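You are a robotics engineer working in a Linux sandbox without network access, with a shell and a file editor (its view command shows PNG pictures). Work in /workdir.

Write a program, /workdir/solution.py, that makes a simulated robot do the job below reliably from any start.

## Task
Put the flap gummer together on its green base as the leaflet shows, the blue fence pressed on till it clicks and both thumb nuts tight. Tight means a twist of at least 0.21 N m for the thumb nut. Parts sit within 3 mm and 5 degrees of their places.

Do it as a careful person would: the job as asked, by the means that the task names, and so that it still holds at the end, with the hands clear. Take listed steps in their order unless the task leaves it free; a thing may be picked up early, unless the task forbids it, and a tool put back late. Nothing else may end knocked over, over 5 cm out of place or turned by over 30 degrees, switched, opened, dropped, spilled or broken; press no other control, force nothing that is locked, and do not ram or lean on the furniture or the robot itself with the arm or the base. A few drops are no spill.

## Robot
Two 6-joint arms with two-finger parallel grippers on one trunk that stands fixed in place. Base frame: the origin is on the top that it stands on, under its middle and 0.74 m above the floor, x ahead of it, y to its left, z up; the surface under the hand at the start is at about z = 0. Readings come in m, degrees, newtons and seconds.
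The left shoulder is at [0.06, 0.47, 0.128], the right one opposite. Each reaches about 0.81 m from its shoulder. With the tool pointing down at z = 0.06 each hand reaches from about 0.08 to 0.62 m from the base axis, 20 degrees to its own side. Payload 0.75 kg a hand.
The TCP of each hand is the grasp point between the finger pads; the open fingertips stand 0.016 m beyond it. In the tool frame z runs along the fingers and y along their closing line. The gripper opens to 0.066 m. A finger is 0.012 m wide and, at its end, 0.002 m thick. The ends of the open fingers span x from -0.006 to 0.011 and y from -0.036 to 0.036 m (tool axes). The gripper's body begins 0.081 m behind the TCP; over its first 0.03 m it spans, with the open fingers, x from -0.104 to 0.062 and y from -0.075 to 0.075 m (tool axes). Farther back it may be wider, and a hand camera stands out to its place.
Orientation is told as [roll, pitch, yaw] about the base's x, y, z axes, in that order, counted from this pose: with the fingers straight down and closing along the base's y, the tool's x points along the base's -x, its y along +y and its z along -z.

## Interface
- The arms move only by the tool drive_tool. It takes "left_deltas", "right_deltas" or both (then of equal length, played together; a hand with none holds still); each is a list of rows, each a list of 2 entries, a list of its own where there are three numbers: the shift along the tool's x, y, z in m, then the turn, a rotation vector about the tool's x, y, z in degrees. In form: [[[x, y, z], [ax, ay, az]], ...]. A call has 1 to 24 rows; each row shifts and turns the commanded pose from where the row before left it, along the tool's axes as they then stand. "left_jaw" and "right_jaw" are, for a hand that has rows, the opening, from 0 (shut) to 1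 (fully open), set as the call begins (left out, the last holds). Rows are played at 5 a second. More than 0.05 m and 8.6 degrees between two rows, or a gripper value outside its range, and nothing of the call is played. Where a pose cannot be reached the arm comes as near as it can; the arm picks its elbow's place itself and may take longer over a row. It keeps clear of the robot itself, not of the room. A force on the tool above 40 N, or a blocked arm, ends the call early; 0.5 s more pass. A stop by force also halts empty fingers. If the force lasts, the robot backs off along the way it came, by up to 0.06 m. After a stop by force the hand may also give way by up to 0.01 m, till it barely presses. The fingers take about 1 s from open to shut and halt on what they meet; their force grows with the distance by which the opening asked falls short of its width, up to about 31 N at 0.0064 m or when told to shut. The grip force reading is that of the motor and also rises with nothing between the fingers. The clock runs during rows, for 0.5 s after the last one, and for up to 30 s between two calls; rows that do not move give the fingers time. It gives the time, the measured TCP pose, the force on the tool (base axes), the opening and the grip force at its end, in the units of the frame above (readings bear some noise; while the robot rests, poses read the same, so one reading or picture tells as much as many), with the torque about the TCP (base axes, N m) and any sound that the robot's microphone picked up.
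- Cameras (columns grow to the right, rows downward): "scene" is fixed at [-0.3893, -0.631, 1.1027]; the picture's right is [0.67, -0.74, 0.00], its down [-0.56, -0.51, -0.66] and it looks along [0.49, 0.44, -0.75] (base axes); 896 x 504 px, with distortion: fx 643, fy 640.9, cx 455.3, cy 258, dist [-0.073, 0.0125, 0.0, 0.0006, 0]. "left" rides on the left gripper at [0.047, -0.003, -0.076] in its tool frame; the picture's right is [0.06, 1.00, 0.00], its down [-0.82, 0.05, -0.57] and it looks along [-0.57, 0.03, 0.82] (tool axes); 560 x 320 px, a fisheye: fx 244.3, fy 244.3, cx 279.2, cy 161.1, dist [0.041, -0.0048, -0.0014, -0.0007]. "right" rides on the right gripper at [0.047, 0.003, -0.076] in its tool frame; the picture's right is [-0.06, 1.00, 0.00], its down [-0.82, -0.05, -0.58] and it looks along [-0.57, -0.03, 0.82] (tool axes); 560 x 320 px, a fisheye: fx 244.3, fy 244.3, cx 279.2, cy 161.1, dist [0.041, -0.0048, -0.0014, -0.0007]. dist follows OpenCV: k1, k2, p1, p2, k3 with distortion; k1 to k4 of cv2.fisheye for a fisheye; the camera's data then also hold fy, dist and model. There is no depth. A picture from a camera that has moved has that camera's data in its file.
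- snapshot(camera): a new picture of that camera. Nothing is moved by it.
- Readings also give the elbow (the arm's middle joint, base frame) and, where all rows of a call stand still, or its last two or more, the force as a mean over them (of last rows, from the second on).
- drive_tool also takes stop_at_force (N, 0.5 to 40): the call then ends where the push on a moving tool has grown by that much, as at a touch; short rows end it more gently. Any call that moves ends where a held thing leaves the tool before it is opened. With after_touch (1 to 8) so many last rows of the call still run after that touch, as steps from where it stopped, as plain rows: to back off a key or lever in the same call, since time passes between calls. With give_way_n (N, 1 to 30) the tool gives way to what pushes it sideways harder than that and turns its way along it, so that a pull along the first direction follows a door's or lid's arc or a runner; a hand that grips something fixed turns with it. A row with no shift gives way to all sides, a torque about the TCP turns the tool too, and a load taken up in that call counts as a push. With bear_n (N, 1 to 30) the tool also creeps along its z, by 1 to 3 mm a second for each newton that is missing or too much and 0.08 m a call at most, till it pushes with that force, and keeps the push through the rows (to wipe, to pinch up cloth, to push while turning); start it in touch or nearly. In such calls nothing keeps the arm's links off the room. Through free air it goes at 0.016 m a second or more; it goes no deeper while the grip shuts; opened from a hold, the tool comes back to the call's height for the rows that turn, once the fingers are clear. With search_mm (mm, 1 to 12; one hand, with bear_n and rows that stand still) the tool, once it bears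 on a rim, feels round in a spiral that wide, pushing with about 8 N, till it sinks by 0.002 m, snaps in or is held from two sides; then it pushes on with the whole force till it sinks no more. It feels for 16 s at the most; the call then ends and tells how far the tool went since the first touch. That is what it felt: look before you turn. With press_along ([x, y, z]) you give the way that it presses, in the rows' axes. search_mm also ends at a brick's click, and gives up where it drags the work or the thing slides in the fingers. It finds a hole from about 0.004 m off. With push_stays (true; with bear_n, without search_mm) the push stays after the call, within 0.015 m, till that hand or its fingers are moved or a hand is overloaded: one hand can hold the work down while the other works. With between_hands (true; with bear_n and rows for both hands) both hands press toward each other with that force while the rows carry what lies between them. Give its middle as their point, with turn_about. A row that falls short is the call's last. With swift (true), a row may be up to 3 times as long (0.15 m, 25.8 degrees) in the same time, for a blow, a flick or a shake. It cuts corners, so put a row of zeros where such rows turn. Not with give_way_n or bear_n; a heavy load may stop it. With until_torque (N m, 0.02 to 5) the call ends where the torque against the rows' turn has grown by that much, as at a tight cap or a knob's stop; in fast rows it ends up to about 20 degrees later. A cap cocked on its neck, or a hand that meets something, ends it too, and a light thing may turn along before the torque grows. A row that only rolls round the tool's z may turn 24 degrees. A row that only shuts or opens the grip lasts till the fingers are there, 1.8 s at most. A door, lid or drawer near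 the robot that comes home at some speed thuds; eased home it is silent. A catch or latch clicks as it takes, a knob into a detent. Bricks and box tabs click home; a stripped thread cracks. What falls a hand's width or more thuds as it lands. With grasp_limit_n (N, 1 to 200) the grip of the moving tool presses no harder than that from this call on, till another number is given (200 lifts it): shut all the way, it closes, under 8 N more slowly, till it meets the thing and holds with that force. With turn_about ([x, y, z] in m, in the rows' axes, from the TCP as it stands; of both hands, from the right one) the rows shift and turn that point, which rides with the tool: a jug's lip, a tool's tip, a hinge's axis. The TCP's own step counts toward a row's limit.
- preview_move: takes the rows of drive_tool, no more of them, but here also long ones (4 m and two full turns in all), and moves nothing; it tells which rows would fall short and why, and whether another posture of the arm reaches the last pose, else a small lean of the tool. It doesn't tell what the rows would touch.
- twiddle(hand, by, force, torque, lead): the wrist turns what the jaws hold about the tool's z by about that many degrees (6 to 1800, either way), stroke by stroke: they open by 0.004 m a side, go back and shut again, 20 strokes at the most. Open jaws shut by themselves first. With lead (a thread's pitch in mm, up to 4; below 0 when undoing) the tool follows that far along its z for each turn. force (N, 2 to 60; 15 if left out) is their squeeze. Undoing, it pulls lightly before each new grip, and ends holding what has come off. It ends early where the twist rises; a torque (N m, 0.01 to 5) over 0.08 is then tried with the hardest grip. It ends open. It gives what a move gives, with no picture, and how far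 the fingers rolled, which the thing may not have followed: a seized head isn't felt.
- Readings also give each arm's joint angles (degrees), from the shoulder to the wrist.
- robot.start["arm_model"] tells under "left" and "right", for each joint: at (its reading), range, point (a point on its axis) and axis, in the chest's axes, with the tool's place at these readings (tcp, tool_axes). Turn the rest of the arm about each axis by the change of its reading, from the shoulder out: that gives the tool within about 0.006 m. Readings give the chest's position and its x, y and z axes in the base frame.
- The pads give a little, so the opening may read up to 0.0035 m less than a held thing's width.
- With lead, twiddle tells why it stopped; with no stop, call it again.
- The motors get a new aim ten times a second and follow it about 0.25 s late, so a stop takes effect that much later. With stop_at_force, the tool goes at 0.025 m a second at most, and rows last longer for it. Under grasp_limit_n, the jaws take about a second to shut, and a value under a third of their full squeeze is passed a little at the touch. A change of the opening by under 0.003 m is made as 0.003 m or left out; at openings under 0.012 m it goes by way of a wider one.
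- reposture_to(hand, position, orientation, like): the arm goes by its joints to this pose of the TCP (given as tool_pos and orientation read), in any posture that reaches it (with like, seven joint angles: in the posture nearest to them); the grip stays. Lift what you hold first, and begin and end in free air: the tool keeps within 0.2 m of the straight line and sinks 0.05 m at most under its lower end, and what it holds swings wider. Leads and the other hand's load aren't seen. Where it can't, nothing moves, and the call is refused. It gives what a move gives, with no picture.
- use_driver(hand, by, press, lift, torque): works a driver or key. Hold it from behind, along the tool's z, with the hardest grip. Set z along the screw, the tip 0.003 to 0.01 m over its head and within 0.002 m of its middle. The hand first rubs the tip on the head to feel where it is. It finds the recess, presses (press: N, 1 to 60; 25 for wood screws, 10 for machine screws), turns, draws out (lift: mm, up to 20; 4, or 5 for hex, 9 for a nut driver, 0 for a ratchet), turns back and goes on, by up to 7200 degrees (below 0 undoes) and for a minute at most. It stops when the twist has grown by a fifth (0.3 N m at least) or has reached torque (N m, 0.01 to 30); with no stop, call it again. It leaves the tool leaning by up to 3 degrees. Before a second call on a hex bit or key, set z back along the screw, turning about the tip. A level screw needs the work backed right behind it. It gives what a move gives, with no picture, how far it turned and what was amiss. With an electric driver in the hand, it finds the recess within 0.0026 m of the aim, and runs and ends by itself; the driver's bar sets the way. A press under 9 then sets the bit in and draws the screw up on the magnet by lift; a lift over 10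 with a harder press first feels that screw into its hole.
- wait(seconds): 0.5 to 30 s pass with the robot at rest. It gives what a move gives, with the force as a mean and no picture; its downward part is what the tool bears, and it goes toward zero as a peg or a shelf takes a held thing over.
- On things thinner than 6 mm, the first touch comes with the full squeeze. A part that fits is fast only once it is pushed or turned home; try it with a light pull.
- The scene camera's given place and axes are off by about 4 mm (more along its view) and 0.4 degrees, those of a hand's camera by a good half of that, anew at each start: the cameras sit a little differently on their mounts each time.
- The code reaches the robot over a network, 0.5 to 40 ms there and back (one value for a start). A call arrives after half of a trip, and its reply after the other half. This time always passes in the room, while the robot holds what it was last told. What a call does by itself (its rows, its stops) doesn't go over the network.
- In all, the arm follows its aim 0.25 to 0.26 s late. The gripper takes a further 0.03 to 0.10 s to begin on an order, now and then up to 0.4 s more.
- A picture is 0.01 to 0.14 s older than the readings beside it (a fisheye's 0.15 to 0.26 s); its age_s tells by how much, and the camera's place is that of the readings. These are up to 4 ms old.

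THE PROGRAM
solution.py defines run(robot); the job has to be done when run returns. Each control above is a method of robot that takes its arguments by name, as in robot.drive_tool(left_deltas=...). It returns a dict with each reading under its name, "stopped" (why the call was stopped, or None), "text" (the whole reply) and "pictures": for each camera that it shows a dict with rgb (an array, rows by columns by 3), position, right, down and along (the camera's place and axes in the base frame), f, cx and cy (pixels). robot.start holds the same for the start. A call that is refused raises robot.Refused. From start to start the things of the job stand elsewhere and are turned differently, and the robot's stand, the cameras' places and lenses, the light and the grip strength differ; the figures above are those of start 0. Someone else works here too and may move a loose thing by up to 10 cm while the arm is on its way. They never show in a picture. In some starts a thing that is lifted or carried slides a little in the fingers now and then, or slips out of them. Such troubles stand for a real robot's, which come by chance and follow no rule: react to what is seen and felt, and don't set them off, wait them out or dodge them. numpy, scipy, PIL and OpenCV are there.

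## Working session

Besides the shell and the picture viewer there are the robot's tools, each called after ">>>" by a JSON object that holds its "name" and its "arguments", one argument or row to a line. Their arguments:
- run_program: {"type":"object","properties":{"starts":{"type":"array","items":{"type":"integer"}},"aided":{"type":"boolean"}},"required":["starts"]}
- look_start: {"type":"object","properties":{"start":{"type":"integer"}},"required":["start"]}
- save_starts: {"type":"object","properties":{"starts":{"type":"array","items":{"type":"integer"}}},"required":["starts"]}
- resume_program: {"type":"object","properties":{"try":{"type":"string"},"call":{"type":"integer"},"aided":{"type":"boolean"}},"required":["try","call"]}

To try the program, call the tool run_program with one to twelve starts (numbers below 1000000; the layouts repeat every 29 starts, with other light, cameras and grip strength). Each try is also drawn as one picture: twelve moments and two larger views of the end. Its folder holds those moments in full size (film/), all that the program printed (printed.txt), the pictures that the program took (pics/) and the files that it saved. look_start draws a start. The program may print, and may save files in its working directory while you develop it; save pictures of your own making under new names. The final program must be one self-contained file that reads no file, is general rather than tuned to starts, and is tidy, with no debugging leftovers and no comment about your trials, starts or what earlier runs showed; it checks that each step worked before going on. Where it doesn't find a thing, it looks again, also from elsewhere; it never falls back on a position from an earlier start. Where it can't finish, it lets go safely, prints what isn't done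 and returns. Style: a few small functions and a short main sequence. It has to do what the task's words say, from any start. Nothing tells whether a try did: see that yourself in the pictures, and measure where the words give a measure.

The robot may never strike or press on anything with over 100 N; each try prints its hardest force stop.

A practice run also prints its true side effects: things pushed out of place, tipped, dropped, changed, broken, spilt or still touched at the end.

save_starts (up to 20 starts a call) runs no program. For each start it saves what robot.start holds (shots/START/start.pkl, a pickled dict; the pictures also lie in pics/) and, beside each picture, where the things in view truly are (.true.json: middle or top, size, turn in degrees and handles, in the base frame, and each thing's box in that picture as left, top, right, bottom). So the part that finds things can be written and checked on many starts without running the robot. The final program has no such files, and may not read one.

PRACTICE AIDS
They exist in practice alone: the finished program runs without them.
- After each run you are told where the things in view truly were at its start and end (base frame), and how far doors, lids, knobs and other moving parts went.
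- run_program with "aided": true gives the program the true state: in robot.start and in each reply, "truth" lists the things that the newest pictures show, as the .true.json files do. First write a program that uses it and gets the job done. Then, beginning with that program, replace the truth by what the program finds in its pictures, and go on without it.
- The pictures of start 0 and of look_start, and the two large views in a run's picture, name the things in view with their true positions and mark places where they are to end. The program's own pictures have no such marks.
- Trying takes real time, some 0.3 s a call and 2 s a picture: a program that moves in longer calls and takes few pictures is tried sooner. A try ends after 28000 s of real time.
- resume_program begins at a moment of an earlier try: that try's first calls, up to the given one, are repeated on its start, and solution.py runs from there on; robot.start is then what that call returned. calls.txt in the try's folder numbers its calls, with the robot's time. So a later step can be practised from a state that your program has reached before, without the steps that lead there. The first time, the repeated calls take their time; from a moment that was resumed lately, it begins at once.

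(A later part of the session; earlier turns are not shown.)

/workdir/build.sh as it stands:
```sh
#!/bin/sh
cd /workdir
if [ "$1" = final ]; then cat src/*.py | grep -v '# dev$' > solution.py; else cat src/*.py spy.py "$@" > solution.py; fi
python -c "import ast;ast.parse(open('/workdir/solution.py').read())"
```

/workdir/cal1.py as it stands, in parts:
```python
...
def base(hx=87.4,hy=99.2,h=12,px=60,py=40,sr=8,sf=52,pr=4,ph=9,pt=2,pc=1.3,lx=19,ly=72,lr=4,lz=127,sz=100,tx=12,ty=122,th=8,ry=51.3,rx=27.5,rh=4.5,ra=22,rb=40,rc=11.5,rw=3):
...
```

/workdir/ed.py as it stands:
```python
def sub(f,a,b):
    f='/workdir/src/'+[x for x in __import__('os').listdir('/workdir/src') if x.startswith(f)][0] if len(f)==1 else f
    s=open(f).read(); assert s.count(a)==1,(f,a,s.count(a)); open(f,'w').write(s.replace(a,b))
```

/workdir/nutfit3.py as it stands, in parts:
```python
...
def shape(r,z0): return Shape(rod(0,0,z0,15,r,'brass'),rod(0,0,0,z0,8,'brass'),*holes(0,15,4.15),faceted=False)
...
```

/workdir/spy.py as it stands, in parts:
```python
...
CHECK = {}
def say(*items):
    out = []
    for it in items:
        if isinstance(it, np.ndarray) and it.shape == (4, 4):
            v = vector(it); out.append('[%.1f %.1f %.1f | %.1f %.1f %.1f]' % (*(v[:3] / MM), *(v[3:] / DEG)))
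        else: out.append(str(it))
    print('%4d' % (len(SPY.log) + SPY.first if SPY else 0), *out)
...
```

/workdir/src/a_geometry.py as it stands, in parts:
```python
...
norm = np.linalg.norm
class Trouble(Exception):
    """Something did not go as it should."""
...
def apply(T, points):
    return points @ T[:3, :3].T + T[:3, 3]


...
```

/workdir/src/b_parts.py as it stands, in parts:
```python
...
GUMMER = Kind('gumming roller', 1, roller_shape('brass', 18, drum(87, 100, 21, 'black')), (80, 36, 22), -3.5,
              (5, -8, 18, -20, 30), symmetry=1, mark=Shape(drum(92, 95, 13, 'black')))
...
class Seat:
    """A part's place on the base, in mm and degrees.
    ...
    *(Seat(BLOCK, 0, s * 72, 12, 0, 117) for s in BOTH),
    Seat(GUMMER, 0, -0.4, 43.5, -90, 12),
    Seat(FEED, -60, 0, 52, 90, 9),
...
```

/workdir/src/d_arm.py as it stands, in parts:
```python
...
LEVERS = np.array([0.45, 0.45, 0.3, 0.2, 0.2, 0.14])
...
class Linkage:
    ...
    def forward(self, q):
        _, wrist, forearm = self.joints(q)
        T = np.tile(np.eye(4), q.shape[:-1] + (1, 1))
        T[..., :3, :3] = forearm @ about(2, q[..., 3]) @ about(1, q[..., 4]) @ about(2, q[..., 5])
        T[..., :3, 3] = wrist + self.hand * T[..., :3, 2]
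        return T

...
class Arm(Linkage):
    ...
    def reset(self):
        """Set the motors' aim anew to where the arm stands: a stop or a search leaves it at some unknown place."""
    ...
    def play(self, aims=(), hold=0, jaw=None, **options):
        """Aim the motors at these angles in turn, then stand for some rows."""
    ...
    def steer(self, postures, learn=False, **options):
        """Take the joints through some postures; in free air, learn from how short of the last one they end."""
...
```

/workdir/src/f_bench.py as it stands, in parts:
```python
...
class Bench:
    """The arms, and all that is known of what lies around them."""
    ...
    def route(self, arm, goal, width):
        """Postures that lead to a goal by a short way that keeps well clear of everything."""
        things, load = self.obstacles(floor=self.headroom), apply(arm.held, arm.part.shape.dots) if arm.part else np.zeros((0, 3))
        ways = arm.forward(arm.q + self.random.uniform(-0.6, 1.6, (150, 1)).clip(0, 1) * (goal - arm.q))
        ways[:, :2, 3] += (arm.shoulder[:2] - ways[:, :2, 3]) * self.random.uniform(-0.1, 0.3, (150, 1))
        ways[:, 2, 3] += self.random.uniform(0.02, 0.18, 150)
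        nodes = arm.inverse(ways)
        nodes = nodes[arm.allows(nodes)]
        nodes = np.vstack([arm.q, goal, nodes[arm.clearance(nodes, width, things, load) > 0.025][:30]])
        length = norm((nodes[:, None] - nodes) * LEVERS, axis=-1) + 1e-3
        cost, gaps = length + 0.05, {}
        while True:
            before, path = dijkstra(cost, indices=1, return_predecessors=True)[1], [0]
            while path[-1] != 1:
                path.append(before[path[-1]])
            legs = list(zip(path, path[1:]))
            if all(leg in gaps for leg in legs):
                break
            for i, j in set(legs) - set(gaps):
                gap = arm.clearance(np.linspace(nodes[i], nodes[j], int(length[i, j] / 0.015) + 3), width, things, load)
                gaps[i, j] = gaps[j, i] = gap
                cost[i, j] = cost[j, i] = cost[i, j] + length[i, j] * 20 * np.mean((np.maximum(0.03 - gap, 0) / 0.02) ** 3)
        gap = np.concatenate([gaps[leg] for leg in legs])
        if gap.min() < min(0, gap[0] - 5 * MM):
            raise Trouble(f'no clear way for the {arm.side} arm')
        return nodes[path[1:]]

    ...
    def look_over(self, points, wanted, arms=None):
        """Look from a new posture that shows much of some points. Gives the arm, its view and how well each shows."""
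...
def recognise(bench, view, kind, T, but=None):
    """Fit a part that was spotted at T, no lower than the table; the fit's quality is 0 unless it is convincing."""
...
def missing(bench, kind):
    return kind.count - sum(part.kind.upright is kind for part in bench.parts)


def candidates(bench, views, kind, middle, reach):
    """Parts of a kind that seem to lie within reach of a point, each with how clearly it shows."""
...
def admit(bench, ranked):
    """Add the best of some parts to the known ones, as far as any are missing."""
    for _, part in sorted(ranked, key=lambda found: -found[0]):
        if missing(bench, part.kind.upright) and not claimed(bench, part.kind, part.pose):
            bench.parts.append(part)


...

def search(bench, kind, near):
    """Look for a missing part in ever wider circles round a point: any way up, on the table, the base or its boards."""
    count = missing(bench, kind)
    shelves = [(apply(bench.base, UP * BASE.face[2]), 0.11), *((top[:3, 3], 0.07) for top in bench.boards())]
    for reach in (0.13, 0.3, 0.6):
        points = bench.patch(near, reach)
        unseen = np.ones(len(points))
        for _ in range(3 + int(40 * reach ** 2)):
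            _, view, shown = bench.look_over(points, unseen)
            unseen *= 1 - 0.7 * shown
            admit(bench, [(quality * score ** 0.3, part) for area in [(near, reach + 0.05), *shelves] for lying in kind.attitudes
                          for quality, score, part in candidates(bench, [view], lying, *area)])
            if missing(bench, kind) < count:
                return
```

```bash
cd /workdir && python - <<'E'
from ed import sub
sub('b', "Seat(GUMMER, 0, -0.4, 43.5, -90, 12)", "Seat(GUMMER, 0, -0.2, 43.5, -90, 12)")
sub('f', '''        """Postures that lead to a goal by a short way that keeps well clear of everything."""''',
 '''        """Postures that lead to a goal by a short way that keeps well clear of everything, and a load from over the work."""''')
sub('f', '''        cost, gaps = length + 0.05, {}
''', '''        cost, gaps = length + 0.05, {}
        if arm.part:
            off = norm(arm.forward(np.linspace(nodes[:, None], nodes, 9))[..., :2, 3] - self.base[:2, 3], axis=-1)
            cost += 4 * length * np.clip((0.16 - off) / 0.06, 0, 1).mean(0)
''')
sub('f', '''def search(bench, kind, near):''', '''def borne_out(bench, part):
    """Whether a part that seems to lie somewhere also shows there from another side."""
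    dots = apply(part.pose, part.shape.dots)
    _, view, _ = bench.look_over(dots, np.ones(len(dots)))
    return recognise(bench, view, part.kind, part.pose).quality > 0


def search(bench, kind, near):''')
sub('f', '''    count = missing(bench, kind)
    shelves''', '''    shelves''')
sub('f', '''            admit(bench, [(quality * score ** 0.3, part) for area in [(near, reach + 0.05), *shelves] for lying in kind.attitudes
                          for quality, score, part in candidates(bench, [view], lying, *area)])
            if missing(bench, kind) < count:
                return
''', '''            found = [(quality * score ** 0.3, part) for area in [(near, reach + 0.05), *shelves] for lying in kind.attitudes
                     for quality, score, part in candidates(bench, [view], lying, *area)]
            for _, part in sorted(found, key=lambda found: -found[0])[:2]:
                say('   seems', kind.attitudes.index(part.kind), '%.2f' % _, part.pose)  # dev
                if borne_out(bench, part):
                    return bench.parts.append(part)
''')
E
cat waytest2.py | head -40
```

```text
import dev
from show import *
if __name__=='__main__':
  for run in sys.argv[1:]:
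    R=Run(run); seen=set(); out=[]
    for f in R.fits:
        name=f['bodies'][0][0]
        if name in('gumming roller','feed board') and (f['n'],name) not in seen and 'fit_part' in f['who']:
            seen.add((f['n'],name)); k=KN[name]
            if not f['n']: continue
            fs=[g for g in R.at(f['n']) if g['bodies'][0][0]==name]
            g=max(fs,key=lambda g:g['share']*g['count']**.5)
            if g['share']<0.45: continue
            v=R.view(f['n']); ar=R.bodies(g,'around'); T=g['pose']
            tr=[t for t in v.truth or [] if t['name']==name]
            if not tr: continue
            if norm(T[:2,3]-tr[0]['centre'][:2])>0.03: continue
            d=wrap(heading(T)-tr[0]['yaw']*DEG+np.pi*(k is FEED))
            if abs(d)>2: T=T@flat(yaw=np.pi)
            a=marked(v,k,T,ar); b=marked(v,k,T@flat(yaw=np.pi),ar)
            out.append('%d%s%s %.1f/%.1f%s'%(f['n'],name[0],g['who'][1][:3],a,b,' <<<' if a-b<0.3 else ''))
    print(run,' | '.join(out),flush=True)
```

```bash
cd /workdir && cat > drop.py <<'E'

# ---- development only: lets parts fall on the way, to practise the recovery
_swing = Bench.swing
RNG = np.random.default_rng()
DROPS = {}
def _swing2(self, arm, goal, jaw=None):
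    if arm.part and RNG.random() < 0.3 and not DROPS.get(len(CHECK)):
        DROPS[len(CHECK)] = 1
        arm.reset()
        q = np.vstack([arm.q, self.route(arm, goal, arm.width)])
        s = np.r_[0, np.cumsum(norm(np.diff(q, axis=0) * LEVERS, axis=1))]
        at = RNG.uniform(0.35, 0.97) * s[-1]
        point = lambda t: np.array([np.interp(t, s, c) for c in q.T])
        arm.steer([*q[1:][s[1:] < at], point(at)])
        arm.steer([point(at + 0.1)], jaw=arm.width + 0.02, hold=2)
        arm.play(hold=2, jaw=0.002)
        say('DROPPED', arm.part.kind.name, arm.tool)
        raise Trouble('dropped for practice')
    _swing(self, arm, goal, jaw)
Bench.swing = _swing2
E
./build.sh drop.py; grep -n "def holds" -A2 src/h_handling.py
```

```text
5:def holds(arm):
6-    return arm.part is not None and -5 * MM < arm.width - arm.span < 3 * MM
7-
```

>>> {"name": "run_program", "arguments": {
  "starts": [132,133,134,135,136,137,138,139,140,141,142,143],
  "aided": true
}}

```text
start 132: the program ran to its end; ended at 796 s after 512 calls; force stops 0; side effects: none; picture: runs/052_start132/film.png
truly, at the start (base frame, m): paste pan middle [0.336, 0.25, 0.011], turned -85.0 degrees; bearing block middle [0.061, -0.089, 0.018], turned 32.0 degrees; bearing block middle [0.173, -0.197, 0.018], turned -167.0 degrees; bearing block middle [0.112, -0.003, 0.018], turned 37.0 degrees; bearing block middle [0.063, -0.196, 0.018], turned -119.0 degrees; gumming roller middle [0.144, 0.299, 0.023], turned -38.0 degrees; rubber roller middle [0.224, 0.156, 0.018], turned 3.0 degrees; feed board middle [0.297, 0.51, 0.01], turned 173.0 degrees; delivery board middle [0.554, 0.382, 0.005], turned -111.0 degrees; bearing cap middle [0.399, -0.049,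 0.008], turned -12.0 degrees; bearing cap middle [0.404, -0.325, 0.008], turned -176.0 degrees; tie bar middle [0.582, 0.245, 0.005], turned -4.0 degrees; paper fence middle [0.425, -0.145, 0.008], turned 49.0 degrees; thumb nut middle [0.274, -0.323, 0.008], turned 75.0 degrees; thumb nut middle [0.251, -0.263, 0.008], turned 33.0 degrees; roller rest middle [0.188, 0.284, 0.018], turned -97.0 degrees
truly, at the end (base frame, m): paste pan middle [0.261, 0.001, 0.023], turned -90.0 degrees; bearing block middle [0.061, -0.089, 0.018], turned 32.0 degrees; bearing block middle [0.262, 0.072, 0.03], turned 90.0 degrees; bearing block middle [0.263, -0.072, 0.03], turned 90.0 degrees; bearing block middle [0.253, 0.006, 0.037], turned -180.0 degrees; gumming roller middle [0.408, 0.17, 0.019], turned 111.0 degrees; rubber roller middle [0.224, 0.156, 0.018], turned 3.0 degrees; feed board middle [0.297, 0.51, 0.01], turned 173.0 degrees; delivery board middle [0.554, 0.382, 0.005], turned -111.0 degrees; bearing cap middle [0.399, -0.049, 0.008], turned -12.0 degrees; bearing cap middle [0.404, -0.325, 0.008], turned -176.0 degrees; tie bar middle [0.582, 0.245, 0.005], turned -4.0 degrees; paper fence middle [0.425, -0.145, 0.008], turned 49.0 degrees; thumb nut middle [0.274, -0.323, 0.008], turned 75.0 degrees; thumb nut middle [0.251, -0.263, 0.008], turned 33.0 degrees; letter g block middle [0.327, -0.425, 0.012], turned -83.0 degrees
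0.1 -0.4 0.2]
 492       trim [ 0.    0.    0.   -0.38  0.09  0.29] [ 0.2 -1.3 -0.  -0.2]
 493       trim [ 0.    0.    0.   -0.38  0.1   0.1 ] [ 0.2 -1.4 -0.  -0. ]
 494       trim [ 0.    0.    0.   -0.38  0.1   0.1 ] [ 0.2 -1.4 -0.  -0. ]
 495       trim [ 0.    0.    0.   -0.38  0.1   0.1 ] [ 0.2 -1.4 -0.  -0. ]
 496       trim [ 0.    0.    0.   -0.23 -0.24  0.07] [ 1.1 -0.4 -0.1 -0. ]
 498   dipped [0.1 7.0 2.0 | -0.6 -0.7 0.4] F [0.6, 5.2, 7.9] 
the gumming roller has slid off its guides
giving up on the gumming roller; not done: fill gumming roller, fill feed board, fill delivery board, fill paper fence, fill bearing block, fill bearing block, fill rubber roller, fill bearing cap, fill bearing cap, fill tie bar, fill thumb nut, fill thumb nut, tighten thumb nut, tighten thumb nut
 503    held 0.96 240 [0.7 0.1 -1.7 | -0.0 1.7 0.1]
 505    lowered -1 [-1.5 -0.2 0.1 | -0.1 0.3 0.1] F [-0.1, 1.2, 5.7] 
 507    opened [1.1 0.6 0.2 | -0.2 0.2 -0.1] 0.1
                                                                                                                                                                                                                                                                                                                                                                                                                                                                                                                                                                                                                                                                                                                                                                                                                                                                                                                                                                                                                                                                                                                                                                                                                                                                                                                                                                                                                                                                                      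                                                                      cpu 109 calls 512 peak MB 414

start 133: the program ran to its end; ended at 1601 s after 1109 calls; force stops 0; side effects: none; picture: runs/052_start133/film.png
truly, at the start (base frame, m): paste pan middle [0.112, 0.141, 0.011], turned 101.0 degrees; bearing block middle [0.365, 0.206, 0.018], turned 167.0 degrees; bearing block middle [0.241, -0.227, 0.018], turned -170.0 degrees; bearing block middle [0.129, -0.064, 0.018], turned 16.0 degrees; bearing block middle [0.336, -0.24, 0.018], turned 40.0 degrees; gumming roller middle [0.526, 0.209, 0.019], turned 75.0 degrees; rubber roller middle [0.338, 0.358, 0.03], turned -84.0 degrees; feed board middle [0.475, 0.441, 0.01], turned -74.0 degrees; delivery board middle [0.635, 0.309, 0.005], turned -173.0 degrees; bearing cap middle [0.481, 0.025, 0.008], turned 148.0 degrees; bearing cap middle [0.445, -0.101, 0.008], turned -12.0 degrees; tie bar middle [0.462, 0.19, 0.005], turned 98.0 degrees; paper fence middle [0.303, -0.122, 0.008], turned -27.0 degrees; thumb nut middle [0.383, -0.159, 0.008], turned 20.0 degrees; thumb nut middle [0.193, 0.049, 0.008], turned -118.0 degrees; roller rest middle [0.301, 0.355, 0.018], turned -84.0 degrees
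truly, at the end (base frame, m): paste pan middle [0.313, 0.049, 0.023], turned -90.0 degrees; bearing block middle [0.312, 0.122, 0.03], turned -90.0 degrees; bearing block middle [0.312, -0.022, 0.03], turned 90.0 degrees; bearing block middle [0.311, -0.022, 0.067], turned -92.0 degrees; bearing block middle [0.312, 0.123, 0.067], turned 90.0 degrees; gumming roller middle [0.312, 0.042, 0.044], turned -90.0 degrees; rubber roller middle [0.312, 0.051, 0.08], turned -90.0 degrees; feed board middle [0.252, 0.05, 0.062], turned -89.0 degrees; delivery board middle [0.372, 0.05, 0.057], turned 90.0 degrees; bearing cap middle [0.312, -0.022, 0.093], turned -90.0 degrees; bearing cap middle [0.313, 0.122, 0.093], turned 90.0 degrees; tie bar middle [0.331, 0.05, 0.106], turned 90.0 degrees; paper fence middle [0.251, 0.108, 0.07], turned 91.0 degrees; thumb nut middle [0.331, -0.022, 0.118], turned 90.0 degrees; thumb nut middle [0.331, 0.122, 0.118], turned -49.0 degrees; letter g block middle [0.377, -0.375, 0.012], turned -83.0 degrees
 0.0 0.1 0.0]
1075 !! drive_tool F [-0.1, 1.4, 0.6] {'stopped': 'stopped in row 22 (right hand): the torque grew by the amount asked; the commanded pose is now the measured one', 'stopped in row 22 (right hand)': 'the torque grew by the amount asked; the commanded pose is now the measured one'}
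1076   stroke 118.0 0.16 0.0252 True
1077    opened [0.1 -0.1 -0.0 | -0.0 0.0 0.1] 0.1
1082 MOVE tighten nut right score 0 turn
1087    base 0.78 651 [0.1 0.1 0.5 | 0.1 -0.1 -0.1]
1087    nut 0.76 [-0.1 0.5 0.2 | -0.0 0.0 0.0] aim [-2.1 -2.6 34.5 | -0.0 -0.1 0.0]
1089    base 0.81 604 [-0.3 -0.2 0.2 | 0.2 -0.1 0.0]
1089    nut 0.78 [-0.0 0.4 0.1 | -0.0 0.0 0.0] aim [-1.1 0.6 19.9 | 0.1 0.2 0.0]
1091    base 0.80 559 [-0.4 -0.5 -0.7 | 0.2 -0.1 0.1]
1091    nut 0.78 [0.0 0.4 0.1 | -0.0 0.0 0.0] aim [-0.7 -0.0 2.6 | 0.1 -0.0 -0.0]
1102   twists [0.33 0.23 0.24 0.2  0.12 0.07 0.05 0.28 0.28] idle 0.05 w 0.0297 slip 19.7
1103    opened [0.2 -0.3 -0.2 | 0.1 0.1 0.4] 0.0
                                                                                                                                                                                                                                                                                                                                                                                                                                                                                                                                                                                                                                                                                                                                                                                                                                                                                                                                                                                                                                                                                                                                                                                                                                                                                                                                                                                                                                                                                                                                                            cpu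 161 calls 1109 peak MB 345

start 134: the program ran to its end; ended at 832 s after 636 calls; force stops 0; side effects: none; picture: runs/052_start134/film.png
truly, at the start (base frame, m): paste pan middle [0.356, 0.27, 0.011], turned -79.0 degrees; bearing block middle [0.214, -0.301, 0.018], turned 114.0 degrees; bearing block middle [0.099, -0.165, 0.018], turned -150.0 degrees; bearing block middle [0.384, 0.001, 0.018], turned -136.0 degrees; bearing block middle [0.413, -0.143, 0.018], turned 0.0 degrees; gumming roller middle [0.307, 0.435, 0.019], turned -159.0 degrees; rubber roller middle [0.13, 0.098, 0.018], turned -21.0 degrees; feed board middle [0.556, 0.343, 0.01], turned -98.0 degrees; delivery board middle [0.447, 0.375, 0.005], turned -88.0 degrees; bearing cap middle [0.343, -0.174, 0.008], turned -143.0 degrees; bearing cap middle [0.337, -0.295, 0.008], turned -131.0 degrees; tie bar middle [0.446, 0.178, 0.005], turned -94.0 degrees; paper fence middle [0.17, -0.148, 0.008], turned 46.0 degrees; thumb nut middle [0.121, -0.005, 0.008], turned 122.0 degrees; thumb nut middle [-0.019, -0.187, 0.008], turned 138.0 degrees; roller rest middle [0.232, 0.285, 0.018], turned -90.0 degrees
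truly, at the end (base frame, m): 
.21 -0.44 -0.4 ] [ 1.6 -0.3  0.2  0.3]
 613       trim [ 0.    0.    0.   -0.33 -0.41  0.2 ] [ 0.9 -1.3  0.3  0.1]
 614       trim [ 0.    0.    0.    0.2   0.08 -0.05] [-0.   0.5 -0.1 -0.1]
 615    grasp miss [0.8 -0.2 -0.1 | -0.2 -0.2 0.1]
 616    width 12.8 [0.1 -0.0 -0.2 | -0.0 -0.4 0.0]
 618    held 0.87 117 [0.1 0.1 -0.2 | -0.0 -1.1 -0.1]
 621    held 0.73 100 [0.1 0.2 -0.3 | 0.0 -1.0 -0.0]
 621    base 0.30 196 [1.4 0.0 -0.4 | -0.0 -0.2 0.1]
the base does not show as it should
giving up on the paper fence; not done: fill paper fence, fill bearing block, fill bearing block, fill rubber roller, fill bearing cap, fill bearing cap, fill tie bar, fill thumb nut, fill thumb nut, tighten thumb nut, tighten thumb nut
 626    held 0.83 111 [0.2 0.1 -0.1 | -0.0 -1.2 -0.0]
 628    lowered -1 [0.1 -0.3 -1.2 | -0.0 -0.1 0.0] F [0.6, 0.4, 1.9] 
 629    lowered -4 [-0.8 0.5 -2.1 | 0.2 0.1 -0.0] F [-1.0, -0.4, 9.6] 
 631    opened [0.5 -0.8 -0.2 | 0.2 -0.0 0.1] 0.1
                                                                                                                                                                                                                                                                                                                                                                                                                                                                                                                                                                                                                                                                                                                                                                                                                                                                                                                                                                                                                                                                                                                                                                                                                                                                                                                                                                                                                                                 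                                                                                                           cpu 86 calls 636 peak MB 378

start 135: the program ran to its end; ended at 1707 s after 1177 calls; force stops 0; side effects: none; picture: runs/052_start135/film.png
truly, at the start (base frame, m): paste pan middle [0.407, 0.288, 0.011], turned -79.0 degrees; bearing block middle [0.142, 0.049, 0.018], turned 74.0 degrees; bearing block middle [0.148, -0.316, 0.018], turned -52.0 degrees; bearing block middle [0.368, -0.111, 0.018], turned -121.0 degrees; bearing block middle [0.569, -0.223, 0.018], turned -61.0 degrees; gumming roller middle [0.179, 0.269, 0.023], turned 179.0 degrees; rubber roller middle [0.352, 0.051, 0.03], turned -173.0 degrees; feed board middle [0.399, 0.522, 0.01], turned -1.0 degrees; delivery board middle [0.651, 0.409, 0.005], turned -40.0 degrees; bearing cap middle [0.262, -0.247, 0.008], turned -120.0 degrees; bearing cap middle [0.226, -0.116, 0.008], turned 127.0 degrees; tie bar middle [0.478, 0.232, 0.005], turned -91.0 degrees; paper fence middle [0.39, -0.282, 0.008], turned 132.0 degrees; thumb nut middle [0.444, -0.064, 0.008], turned -140.0 degrees; thumb nut middle [0.291, -0.137, 0.008], turned -17.0 degrees; roller rest middle [0.253, 0.285, 0.018], turned -87.0 degrees
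truly, at the end (base frame, m): paste pan middle [0.313, 0.05, 0.023], turned 90.0 degrees; bearing block middle [0.312, 0.122, 0.03], turned -90.0 degrees; bearing block middle [0.312, 0.122, 0.067], turned -90.0 degrees; bearing block middle [0.312, -0.021, 0.067], turned -90.0 degrees; bearing block middle [0.312, -0.022, 0.03], turned -89.0 degrees; gumming roller middle [0.312, 0.042, 0.044], turned -90.0 degrees; rubber roller middle [0.312, 0.05, 0.08], turned -90.0 degrees; feed board middle [0.252, 0.049, 0.062], turned -90.0 degrees; delivery board middle [0.372, 0.05, 0.057], turned -90.0 degrees; bearing cap middle [0.312, -0.022, 0.093], turned 90.0 degrees; bearing cap middle [0.313, 0.122, 0.093], turned -90.0 degrees; tie bar middle [0.331, 0.049, 0.106], turned -90.0 degrees; paper fence middle [0.252, 0.107, 0.07], turned 90.0 degrees; thumb nut middle [0.331, 0.122, 0.118], turned -179.0 degrees; thumb nut middle [0.331, -0.022, 0.118], turned 50.0 degrees; letter g block middle [0.377, -0.375, 0.012], turned -83.0 degrees
 -0.0] aim [-0.7 -0.5 -3.4 | 0.1 0.3 0.0]
1148 !! drive_tool F [1.0, 2.3, 2.4] {'stopped': 'stopped in row 19 (right hand): the torque grew by the amount asked; the commanded pose is now the measured one', 'stopped in row 19 (right hand)': 'the torque grew by the amount asked; the commanded pose is now the measured one'}
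1149   stroke 86.0 -0.01 0.0299 True
1150    opened [-0.0 -0.1 0.1 | -0.0 -0.0 0.0] 0.0
1155 MOVE tighten nut right score 0 turn
1160    base 0.83 654 [1.1 0.4 0.2 | 0.1 -0.1 -0.1]
1160    nut 0.85 [0.3 0.6 1.6 | -0.0 0.0 -0.0] aim [-0.9 -1.1 30.9 | -0.2 -0.2 0.0]
1162    base 0.86 622 [0.6 -0.3 0.0 | 0.0 -0.1 -0.0]
1162    nut 0.75 [0.0 0.4 0.7 | -0.0 0.0 -0.0] aim [-1.0 -0.1 19.9 | -0.0 -0.0 0.0]
1164    base 0.83 554 [-0.1 -0.3 -0.0 | 0.1 0.2 -0.1]
1164    nut 0.75 [-0.2 0.4 0.3 | -0.0 -0.0 -0.0] aim [-1.0 0.1 2.3 | -0.1 -0.0 0.0]
1169   twists [0.28 0.37 0.46] idle 0.04 w 0.0291  32.7
1170    opened [-0.1 0.1 -0.1 | -0.0 0.0 1.1] 0.1
                                                                                                                                                                                                                                                                                                                                                                                                                                                                                                                                                                                                                                                                                                                                                                                                                                                                                                                                                                                                                                                                                                                                                                                                                                                                                                                                                                                                                                                                                                                                                            cpu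 178 calls 1177 peak MB 423

start 136: the program ran to its end; ended at 943 s after 635 calls; force stops 0; side effects: none; picture: runs/052_start136/film.png
truly, at the start (base frame, m): paste pan middle [0.42, 0.26, 0.011], turned 161.0 degrees; bearing block middle [0.423, 0.089, 0.018], turned -166.0 degrees; bearing block middle [0.19, -0.213, 0.018], turned -175.0 degrees; bearing block middle [0.42, -0.059, 0.018], turned -124.0 degrees; bearing block middle [0.009, -0.193, 0.018], turned -73.0 degrees; gumming roller middle [0.046, 0.252, 0.019], turned 90.0 degrees; rubber roller middle [0.179, 0.003, 0.03], turned -159.0 degrees; feed board middle [0.388, 0.398, 0.01], turned -80.0 degrees; delivery board middle [0.468, 0.407, 0.005], turned -91.0 degrees; bearing cap middle [0.465, -0.316, 0.008], turned 52.0 degrees; bearing cap middle [0.369, -0.272, 0.008], turned 167.0 degrees; tie bar middle [0.529, 0.349, 0.005], turned -92.0 degrees; paper fence middle [0.408, -0.195, 0.008], turned 56.0 degrees; thumb nut middle [0.282, -0.186, 0.008], turned -173.0 degrees; thumb nut middle [0.14, -0.146, 0.008], turned -43.0 degrees; letter g block middle [0.327, -0.425, 0.012], turned -83.0 degrees
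truly, at the end (base frame, m): paste pan middle [0.263, -0.001, 0.023], turned 90.0 degrees; bearing block middle [0.262, 0.072, 0.03], turned -90.0 degrees; bearing block middle [0.263, -0.072, 0.03], turned 90.0 degrees; bearing block middle [0.42, -0.059, 0.018], turned -124.0 degrees; bearing block middle [0.009, -0.193, 0.018], turned -73.0 degrees; gumming roller middle [-0.085, 0.379, 0.018], turned 160.0 degrees; rubber roller middle [0.148, 0.142, 0.018], turned -163.0 degrees; feed board middle [0.388, 0.398, 0.01], turned -80.0 degrees; delivery board middle [0.468, 0.407, 0.005], turned -91.0 degrees; bearing cap middle [0.465, -0.316, 0.008], turned 52.0 degrees; bearing cap middle [0.369, -0.272, 0.008], turned 167.0 degrees; tie bar middle [0.529, 0.349, 0.005], turned -92.0 degrees; paper fence middle [0.408, -0.195, 0.008], turned 56.0 degrees; thumb nut middle [0.282, -0.186, 0.008], turned -173.0 degrees; thumb nut middle [0.14, -0.146, 0.008], turned -43.0 degrees; letter g block middle [0.327, -0.425, 0.012], turned -83.0 degrees
0.1]
 541 !! drive_tool F [-1.5, 1.9, -1.7] {'heard': 'thud'}
 542 DROPPED gumming roller [214.3 104.5 329.8 | 114.5 134.8 -8.8]
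dropped for practice
 586    seems 0 0.58 [-65.4 375.0 18.1 | 3.5 -0.7 158.3]
no hand can take the gumming roller
 595    seems 0 0.72 [-66.3 370.7 18.1 | 1.1 -0.2 160.7]
 604    seems 0 0.64 [-65.5 373.0 18.1 | 1.3 -0.2 160.4]
no hand can take the gumming roller
 613    seems 0 0.76 [-67.7 375.3 18.1 | 1.3 -0.2 160.5]
no hand can take the gumming roller
 622    seems 0 0.59 [-70.4 375.0 18.1 | -1.1 0.2 159.6]
no hand can take the gumming roller
 630    seems 0 0.63 [-69.4 376.3 18.1 | -0.2 0.0 160.4]
no hand can take the gumming roller
giving up on the gumming roller; not done: fill gumming roller, fill feed board, fill delivery board, fill paper fence, fill bearing block, fill bearing block, fill rubber roller, fill bearing cap, fill bearing cap, fill tie bar, fill thumb nut, fill thumb nut, tighten thumb nut, tighten thumb nut
                                                                                                                                                                                                                                                                                                                                                                                                                                                                                                                                                                                                                                                                                                                                                                                                                                                                                                                                                                                                                                                                                                                                                                                                                                                                                                                                                                                                                                                                                                                                                            cpu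 94 calls 635 peak MB 413

start 137: the program ran to its end; ended at 2793 s after 1487 calls; force stops 0; side effects: none; picture: runs/052_start137/film.png
truly, at the start (base frame, m): paste pan middle [0.41, 0.311, 0.011], turned -93.0 degrees; bearing block middle [0.188, -0.034, 0.018], turned 49.0 degrees; bearing block middle [0.213, -0.269, 0.018], turned 20.0 degrees; bearing block middle [0.116, 0.005, 0.018], turned -178.0 degrees; bearing block middle [0.327, -0.274, 0.018], turned 95.0 degrees; gumming roller middle [0.141, 0.159, 0.019], turned -152.0 degrees; rubber roller middle [0.609, 0.427, 0.018], turned -81.0 degrees; feed board middle [0.448, 0.52, 0.01], turned 89.0 degrees; delivery board middle [0.535, 0.437, 0.005], turned 87.0 degrees; bearing cap middle [0.279, 0.201, 0.008], turned -133.0 degrees; bearing cap middle [0.327, -0.155, 0.008], turned -82.0 degrees; tie bar middle [0.483, 0.165, 0.005], turned -85.0 degrees; paper fence middle [0.428, -0.092, 0.008], turned -76.0 degrees; thumb nut middle [0.409, -0.223, 0.008], turned -140.0 degrees; thumb nut middle [0.127, -0.09, 0.008], turned -76.0 degrees; letter e block middle [0.377, -0.505, 0.012], turned -92.0 degrees
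truly, at the end (base frame, m): paste pan middle [0.312, 0.049, 0.023], turned -90.0 degrees; bearing block middle [0.227, -0.15, 0.018], turned -162.0 degrees; bearing block middle [0.312, -0.023, 0.03], turned 90.0 degrees; bearing block middle [0.341, 0.035, 0.068], turned 0.0 degrees; bearing block middle [0.311, 0.123, 0.03], turned 90.0 degrees; gumming roller middle [0.31, 0.043, 0.049], turned -91.0 degrees; rubber roller middle [0.609, 0.427, 0.018], turned -81.0 degrees; feed board middle [0.252, 0.049, 0.062], turned -90.0 degrees; delivery board middle [0.373, 0.049, 0.057], turned 90.0 degrees; bearing cap middle [0.279, 0.201, 0.008], turned -133.0 degrees; bearing cap middle [0.327, -0.155, 0.008], turned -82.0 degrees; tie bar middle [0.479, 0.164, 0.005], turned -82.0 degrees; paper fence middle [0.253, 0.107, 0.07], turned -90.0 degrees; thumb nut middle [0.409, -0.223, 0.008], turned -140.0 degrees; thumb nut middle [0.127, -0.09, 0.008], turned -76.0 degrees; letter g block middle [0.377, -0.375, 0.012], turned -83.0 degrees
h_mm': 4} F [0.7, 0.7, 5.0]  
1465   caught 4 [0.2 3.7 7.5 | 0.8 -0.7 -2.6] F [0.7, 0.7, 5.0] 
1466    lowered -1 [0.2 4.2 7.5 | 0.9 -0.4 0.2] F [0.7, 4.4, 11.8] 
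1468   caught 5 [0.0 3.0 10.9 | -0.0 0.3 -0.2] F [-2.5, -4.7, 3.2] 
1469    lowered -1 [0.3 3.3 7.8 | 0.7 -0.2 0.2] F [2.1, 7.7, 4.9] 
1470    lowered -4 [0.3 3.8 7.3 | 0.9 -0.3 0.2] F [-0.7, 0.9, 13.7] 
1472       bear 6 {'search_mm': 3} F [0.3, 1.9, 7.2]  
1472   caught 6 [1.1 4.2 6.9 | 1.1 -2.2 -1.1] F [0.3, 1.9, 7.2] 
the bearing block does not go onto its guides
giving up on the bearing block; not done: fill bearing block, fill rubber roller, fill bearing cap, fill bearing cap, fill tie bar, fill thumb nut, fill thumb nut, tighten thumb nut, tighten thumb nut
1479    held 0.53 119 [0.2 -0.1 -4.1 | -0.0 -4.9 -0.2]
1479    held WIDE 0.81 186 [0.7 -0.1 -4.3 | -0.1 -8.0 -0.3]
1481    lowered -1 [0.8 0.8 -0.6 | -0.0 0.2 -0.4] F [0.2, -0.5, 6.1] 
1483    opened [0.1 -0.3 0.0 | -0.0 -0.0 0.1] 0.1
                                                                                                                                                                                                                                                                                                                                                                                                                                                                                                                                                                                                                                                                                                                                                                                                                                                                                                                                                                                                                                                                                                                                                                                                                                                                                                                                                                                                                                                                                                                                                            cpu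 326 calls 1487 peak MB 375

start 138: the program ran to its end; ended at 1870 s after 1324 calls; force stops 0; side effects: none; picture: runs/052_start138/film.png
truly, at the start (base frame, m): paste pan middle [0.396, 0.34, 0.011], turned -88.0 degrees; bearing block middle [0.118, 0.214, 0.018], turned -48.0 degrees; bearing block middle [0.239, -0.045, 0.018], turned -51.0 degrees; bearing block middle [0.319, -0.114, 0.018], turned 19.0 degrees; bearing block middle [0.458, -0.096, 0.018], turned -168.0 degrees; gumming roller middle [0.147, 0.319, 0.019], turned -7.0 degrees; rubber roller middle [0.44, 0.37, 0.018], turned -88.0 degrees; feed board middle [0.401, 0.56, 0.01], turned -81.0 degrees; delivery board middle [0.591, 0.472, 0.005], turned -170.0 degrees; bearing cap middle [0.45, 0.123, 0.008], turned -122.0 degrees; bearing cap middle [0.443, -0.03, 0.008], turned 86.0 degrees; tie bar middle [0.492, 0.33, 0.005], turned -89.0 degrees; paper fence middle [0.447, -0.196, 0.008], turned 65.0 degrees; thumb nut middle [0.066, 0.078, 0.008], turned 138.0 degrees; thumb nut middle [0.378, -0.099, 0.008], turned 163.0 degrees; blue spacer middle [0.277, -0.265, 0.01], turned -89.0 degrees
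truly, at the end (base frame, m): paste pan middle [0.312, 0.15, 0.023], turned 90.0 degrees; bearing block middle [0.312, 0.222, 0.03], turned 90.0 degrees; bearing block middle [0.312, 0.078, 0.03], turned -90.0 degrees; bearing block middle [0.312, 0.222, 0.067], turned -90.0 degrees; bearing block middle [0.312, 0.078, 0.067], turned -90.0 degrees; gumming roller middle [0.313, 0.141, 0.044], turned -90.0 degrees; rubber roller middle [0.312, 0.15, 0.08], turned -90.0 degrees; feed board middle [0.252, 0.15, 0.062], turned -90.0 degrees; delivery board middle [0.372, 0.149, 0.057], turned -90.0 degrees; bearing cap middle [0.312, 0.222, 0.093], turned -90.0 degrees; bearing cap middle [0.313, 0.077, 0.093], turned -90.0 degrees; tie bar middle [0.331, 0.149, 0.106], turned -90.0 degrees; paper fence middle [0.251, 0.208, 0.07], turned -90.0 degrees; thumb nut middle [0.331, 0.222, 0.126], turned -149.0 degrees; letter e block middle [0.377, -0.405, 0.012], turned -92.0 degrees; letter a block middle [0.383, -0.47, 0.012], turned -88.0 degrees
76 [-0.2 0.5 0.6 | 0.2 0.4 0.2]
 765 MOVE thumb nut left score -11.4 relay grip [4.8 0.0 20.1 | 52.6 0.0 172.1] from [63.6 75.7 -0.0 | 0.0 0.0 0.1] to [452.4 143.5 0.0 | 0.0 0.0 72.5]
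 769    follow 0.86 0.90 71 [1.2 -1.1 -3.5 | 0.2 -0.1 0.1]
 771    follow 0.87 0.83 92 [0.4 0.7 0.5 | 0.4 -0.4 0.7]
 773    follow 0.82 0.78 95 [0.6 0.2 0.8 | 0.5 -0.4 -0.9]
 773       trim [ 0.    0.    0.   -0.35 -0.23  1.22] [ 0.2 -1.1  0.3 -0.7]
 774       trim [ 0.    0.    0.    0.29  0.06 -0.1 ] [ 0.2  0.7 -0.3 -0.2]
 775    grasp miss [0.7 -0.5 0.8 | 0.5 -0.3 -0.3]
 776    width 29.4 [0.4 0.0 0.0 | -0.0 -0.2 0.0]
 778    held 0.77 64 [-0.2 0.1 0.5 | 0.0 1.8 -0.0]
 782 DROPPED thumb nut [366.7 102.1 173.4 | 133.8 80.8 -42.3]
dropped for practice
no thumb nut is to be seen
no thumb nut is to be seen
no thumb nut is to be seen
no thumb nut is to be seen
no thumb nut is to be seen
giving up on the thumb nut; not done: fill thumb nut, tighten thumb nut, tighten thumb nut
                                                                                                                                                                                                                                                                                                                                                                                                                                                                                                                                                                                                                                                                                                                                                                                                                                                                                                                                                                                                                                                                                                                                                                                                                                                                                                                                                                                                                                                                                                                                                            cpu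 187 calls 1324 peak MB 361

start 139: the program ran to its end; ended at 952 s after 623 calls; force stops 0; side effects: none; picture: runs/052_start139/film.png
truly, at the start (base frame, m): paste pan middle [0.325, 0.194, 0.011], turned 102.0 degrees; bearing block middle [0.1, -0.037, 0.018], turned -93.0 degrees; bearing block middle [0.428, -0.008, 0.018], turned 117.0 degrees; bearing block middle [0.402, -0.295, 0.018], turned 109.0 degrees; bearing block middle [0.285, -0.208, 0.018], turned 169.0 degrees; gumming roller middle [0.04, 0.163, 0.023], turned -174.0 degrees; rubber roller middle [0.51, 0.504, 0.018], turned -173.0 degrees; feed board middle [0.34, 0.503, 0.01], turned -78.0 degrees; delivery board middle [0.554, 0.357, 0.005], turned -120.0 degrees; bearing cap middle [0.38, -0.186, 0.008], turned 154.0 degrees; bearing cap middle [0.426, -0.109, 0.008], turned 134.0 degrees; tie bar middle [0.45, 0.163, 0.005], turned -92.0 degrees; paper fence middle [0.141, -0.353, 0.008], turned 123.0 degrees; thumb nut middle [0.069, -0.249, 0.008], turned -44.0 degrees; thumb nut middle [0.314, -0.28, 0.008], turned -78.0 degrees; roller rest middle [0.129, 0.199, 0.018], turned -91.0 degrees
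truly, at the end (base frame, m): paste pan middle [0.269, 0.003, 0.029], turned 101.0 degrees; bearing block middle [-0.005, 0.113, 0.009], turned 68.0 degrees; bearing block middle [0.262, 0.072, 0.03], turned -90.0 degrees; bearing block middle [0.262, 0.072, 0.067], turned 90.0 degrees; bearing block middle [0.263, -0.072, 0.03], turned 90.0 degrees; gumming roller middle [0.263, -0.008, 0.047], turned -90.0 degrees; rubber roller middle [0.51, 0.504, 0.018], turned -173.0 degrees; feed board middle [0.201, 0.0, 0.062], turned -90.0 degrees; delivery board middle [0.322, 0.001, 0.057], turned -90.0 degrees; bearing cap middle [0.38, -0.186, 0.008], turned 154.0 degrees; bearing cap middle [0.426, -0.109, 0.008], turned 134.0 degrees; tie bar middle [0.45, 0.163, 0.005], turned -92.0 degrees; paper fence middle [0.201, 0.058, 0.07], turned -90.0 degrees; thumb nut middle [0.069, -0.249, 0.008], turned -44.0 degrees; thumb nut middle [0.314, -0.28, 0.008], turned -78.0 degrees; letter g block middle [0.327, -0.425, 0.012], turned -83.0 degrees
-0.9 | -1.0 -0.3 -0.2] F [1.5, -4.6, 5.6] 
 564    lowered -8 [-0.9 -4.7 -1.1 | -1.0 -0.4 -0.2] F [1.3, -3.3, 13.0] 
 566    opened [-0.1 -0.1 -0.1 | -0.0 -0.1 0.0] 0.1
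 569    base 0.80 585 [0.4 1.6 -0.7 | 0.1 -0.1 0.1]
 569   check base 0.80 part 0.70 0.88 82 [-0.1 -0.4 0.5 | 0.3 0.3 0.2]
no hand can take the bearing block
 577    seems 1 0.63 [-2.0 113.4 0.0 | 0.0 0.0 -21.2]
no hand can take the bearing block
 586    seems 1 0.62 [-0.7 114.6 0.5 | 0.0 0.0 -21.6]
no hand can take the bearing block
 600    seems 1 0.67 [0.3 110.9 0.0 | 0.0 0.0 -21.4]
no hand can take the bearing block
 608    seems 1 0.63 [0.3 113.9 0.2 | 0.0 0.0 -22.6]
no hand can take the bearing block
 616    seems 1 0.46 [0.7 112.5 0.0 | 0.0 0.0 -21.2]
no hand can take the bearing block
giving up on the bearing block; not done: fill bearing block, fill rubber roller, fill bearing cap, fill bearing cap, fill tie bar, fill thumb nut, fill thumb nut, tighten thumb nut, tighten thumb nut
                                                                                                                                                                                                                                                                                                                                                                                                                                                                                                                                                                                                                                                                                                                                                                                                                                                                                                                                                                                                                                                                                                                                                                                                                                                                                                                                                                                                                                                                                                                                                            cpu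 122 calls 623 peak MB 400

start 140: the program ran to its end; ended at 971 s after 734 calls; force stops 0; side effects: none; picture: runs/052_start140/film.png
truly, at the start (base frame, m): paste pan middle [0.396, 0.239, 0.011], turned -102.0 degrees; bearing block middle [0.385, -0.316, 0.018], turned 159.0 degrees; bearing block middle [0.359, -0.102, 0.018], turned -20.0 degrees; bearing block middle [0.168, 0.029, 0.018], turned -15.0 degrees; bearing block middle [0.48, -0.182, 0.018], turned -173.0 degrees; gumming roller middle [0.54, 0.392, 0.019], turned 62.0 degrees; rubber roller middle [0.387, 0.033, 0.03], turned -27.0 degrees; feed board middle [0.29, 0.501, 0.01], turned 164.0 degrees; delivery board middle [0.479, 0.401, 0.005], turned -105.0 degrees; bearing cap middle [0.38, -0.189, 0.008], turned -44.0 degrees; bearing cap middle [0.209, -0.107, 0.008], turned -33.0 degrees; tie bar middle [0.492, 0.206, 0.005], turned -84.0 degrees; paper fence middle [0.174, -0.265, 0.008], turned -160.0 degrees; thumb nut middle [0.592, -0.248, 0.008], turned -107.0 degrees; thumb nut middle [0.22, -0.195, 0.008], turned 128.0 degrees; blue spacer middle [0.277, -0.365, 0.01], turned -89.0 degrees
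truly, at the end (base frame, m): 
 0.1] F [3.0, -5.1, -0.7] 
 712    pushed 2 [-0.1 -0.0 -2.8 | 0.2 -0.0 -0.0] F [-0.3, 1.7, 1.2] 
 713    pushed 5 [0.4 -0.5 -2.9 | 0.1 -0.1 -0.0] F [0.2, 0.2, 7.3] 
 714    pushed 8 [0.4 -0.8 -2.9 | -0.1 -0.3 -0.1] F [0.7, 1.6, 12.5] 
 715    pushed 10 [0.5 -0.8 -2.9 | -0.3 -0.3 -0.0] F [-2.8, 3.2, 16.1] 
 716    pushed 12 [0.6 -0.8 -3.0 | -0.5 -0.4 0.0] F [-2.7, 3.5, 18.7] 
 717    pushed 15 [0.8 -0.7 -3.1 | -0.5 -0.5 0.1] F [-4.0, 7.0, 22.2] 
the paper fence does not go onto its guides
giving up on the paper fence; not done: fill paper fence, fill bearing block, fill bearing block, fill rubber roller, fill bearing cap, fill bearing cap, fill tie bar, fill thumb nut, fill thumb nut, tighten thumb nut, tighten thumb nut
 724    held 0.87 110 [-0.6 0.3 -1.3 | 0.1 0.1 0.2]
 726    lowered -1 [0.3 -0.4 -1.7 | 0.1 0.0 -0.1] F [-1.0, -0.2, 1.9] 
 727    lowered -4 [0.0 0.1 -2.3 | 0.1 0.0 -0.1] F [-0.7, 4.5, 6.5] 
 729    opened [0.9 -0.4 -0.1 | 0.1 0.3 0.1] 0.1
                                                                                                                                                                                                                                                                                                                                                                                                                                                                                                                                                                                                                                                                                                                                                                                                                                                                                                                                                                                                                                                                                                                                                                                                                                                                                                                                                                                                                                                 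                                                                                                           cpu 88 calls 734 peak MB 392

start 141: the program ran to its end; ended at 1608 s after 1095 calls; force stops 0; side effects: none; picture: runs/052_start141/film.png
truly, at the start (base frame, m): paste pan middle [0.436, 0.225, 0.011], turned 97.0 degrees; bearing block middle [0.11, 0.042, 0.018], turned -3.0 degrees; bearing block middle [0.456, 0.037, 0.018], turned -64.0 degrees; bearing block middle [0.401, -0.286, 0.018], turned 62.0 degrees; bearing block middle [0.456, 0.101, 0.018], turned -98.0 degrees; gumming roller middle [0.104, 0.181, 0.019], turned -65.0 degrees; rubber roller middle [0.645, 0.323, 0.018], turned -57.0 degrees; feed board middle [0.307, 0.528, 0.01], turned -149.0 degrees; delivery board middle [0.522, 0.455, 0.005], turned -76.0 degrees; bearing cap middle [0.399, -0.082, 0.008], turned -68.0 degrees; bearing cap middle [0.111, -0.077, 0.008], turned 83.0 degrees; tie bar middle [0.497, 0.244, 0.005], turned -89.0 degrees; paper fence middle [0.214, -0.293, 0.008], turned -157.0 degrees; thumb nut middle [0.268, -0.195, 0.008], turned -67.0 degrees; thumb nut middle [0.164, 0.049, 0.008], turned -159.0 degrees; blue spacer middle [0.277, -0.365, 0.01], turned -89.0 degrees
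truly, at the end (base frame, m): paste pan middle [0.312, 0.049, 0.023], turned 90.0 degrees; bearing block middle [0.312, -0.021, 0.067], turned 90.0 degrees; bearing block middle [0.312, 0.123, 0.067], turned 90.0 degrees; bearing block middle [0.312, -0.022, 0.03], turned -90.0 degrees; bearing block middle [0.312, 0.123, 0.03], turned -90.0 degrees; gumming roller middle [0.312, 0.043, 0.044], turned -90.0 degrees; rubber roller middle [0.312, 0.05, 0.08], turned -90.0 degrees; feed board middle [0.252, 0.05, 0.062], turned -90.0 degrees; delivery board middle [0.372, 0.05, 0.057], turned -90.0 degrees; bearing cap middle [0.312, 0.123, 0.093], turned -90.0 degrees; bearing cap middle [0.313, -0.022, 0.093], turned 90.0 degrees; tie bar middle [0.331, 0.05, 0.106], turned -90.0 degrees; paper fence middle [0.252, 0.108, 0.07], turned 91.0 degrees; thumb nut middle [0.331, -0.022, 0.118], turned 140.0 degrees; thumb nut middle [0.331, 0.122, 0.118], turned -91.0 degrees; letter g block middle [0.377, -0.375, 0.012], turned -83.0 degrees
 -0.0] aim [-1.4 1.1 0.0 | -0.0 0.1 -0.0]
1065 !! drive_tool F [0.3, 0.9, 0.9] {'stopped': 'stopped in row 22 (right hand): the torque grew by the amount asked; the commanded pose is now the measured one', 'stopped in row 22 (right hand)': 'the torque grew by the amount asked; the commanded pose is now the measured one'}
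1066   stroke 132.0 0.01 0.0293 True
1067    opened [-0.2 0.2 0.0 | -0.0 -0.0 0.3] 0.0
1072 MOVE tighten nut right score 0 turn
1077    base 0.81 661 [-0.0 0.4 0.1 | 0.1 -0.1 -0.0]
1077    nut 0.81 [0.0 0.4 0.6 | -0.0 0.0 0.0] aim [-1.8 -2.4 22.5 | 0.5 0.7 0.0]
1079    base 0.85 632 [-0.3 0.5 0.3 | 0.3 -0.2 0.0]
1079    nut 0.77 [-0.3 0.4 0.2 | -0.0 -0.0 0.0] aim [-0.5 0.2 18.2 | -0.1 -0.3 0.0]
1081    base 0.82 533 [-1.1 -0.2 -0.5 | 0.2 0.1 0.1]
1081    nut 0.72 [-0.2 0.5 0.2 | 0.0 -0.0 0.0] aim [-0.3 0.7 -0.4 | 0.1 0.1 0.0]
1087   twists [0.19 0.26 0.3  0.31 0.38] idle 0.06 w 0.0294  25.2
1088    opened [0.6 0.4 0.1 | -0.1 0.1 1.3] 0.1
                                                                                                                                                                                                                                                                                                                                                                                                                                                                                                                                                                                                                                                                                                                                                                                                                                                                                                                                                                                                                                                                                                                                                                                                                                                                                                                                                                                                                                                                                                                                                            cpu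 139 calls 1095 peak MB 355

start 142: the program ran to its end; ended at 1525 s after 1051 calls; force stops 0; side effects: none; picture: runs/052_start142/film.png
truly, at the start (base frame, m): paste pan middle [0.369, 0.156, 0.011], turned -120.0 degrees; bearing block middle [0.154, -0.192, 0.018], turned -147.0 degrees; bearing block middle [0.231, -0.163, 0.018], turned 84.0 degrees; bearing block middle [0.16, -0.358, 0.018], turned -99.0 degrees; bearing block middle [0.415, 0.041, 0.018], turned -48.0 degrees; gumming roller middle [0.085, 0.242, 0.019], turned 132.0 degrees; rubber roller middle [0.279, 0.313, 0.03], turned -88.0 degrees; feed board middle [0.371, 0.359, 0.01], turned -69.0 degrees; delivery board middle [0.55, 0.364, 0.005], turned 104.0 degrees; bearing cap middle [0.407, -0.058, 0.008], turned -17.0 degrees; bearing cap middle [0.413, -0.145, 0.008], turned -98.0 degrees; tie bar middle [0.442, 0.18, 0.005], turned -89.0 degrees; paper fence middle [0.095, 0.029, 0.008], turned -170.0 degrees; thumb nut middle [0.383, -0.205, 0.008], turned 83.0 degrees; thumb nut middle [0.253, -0.233, 0.008], turned -99.0 degrees; leaflet middle [0.584, -0.042, 0.133], turned -89.0 degrees
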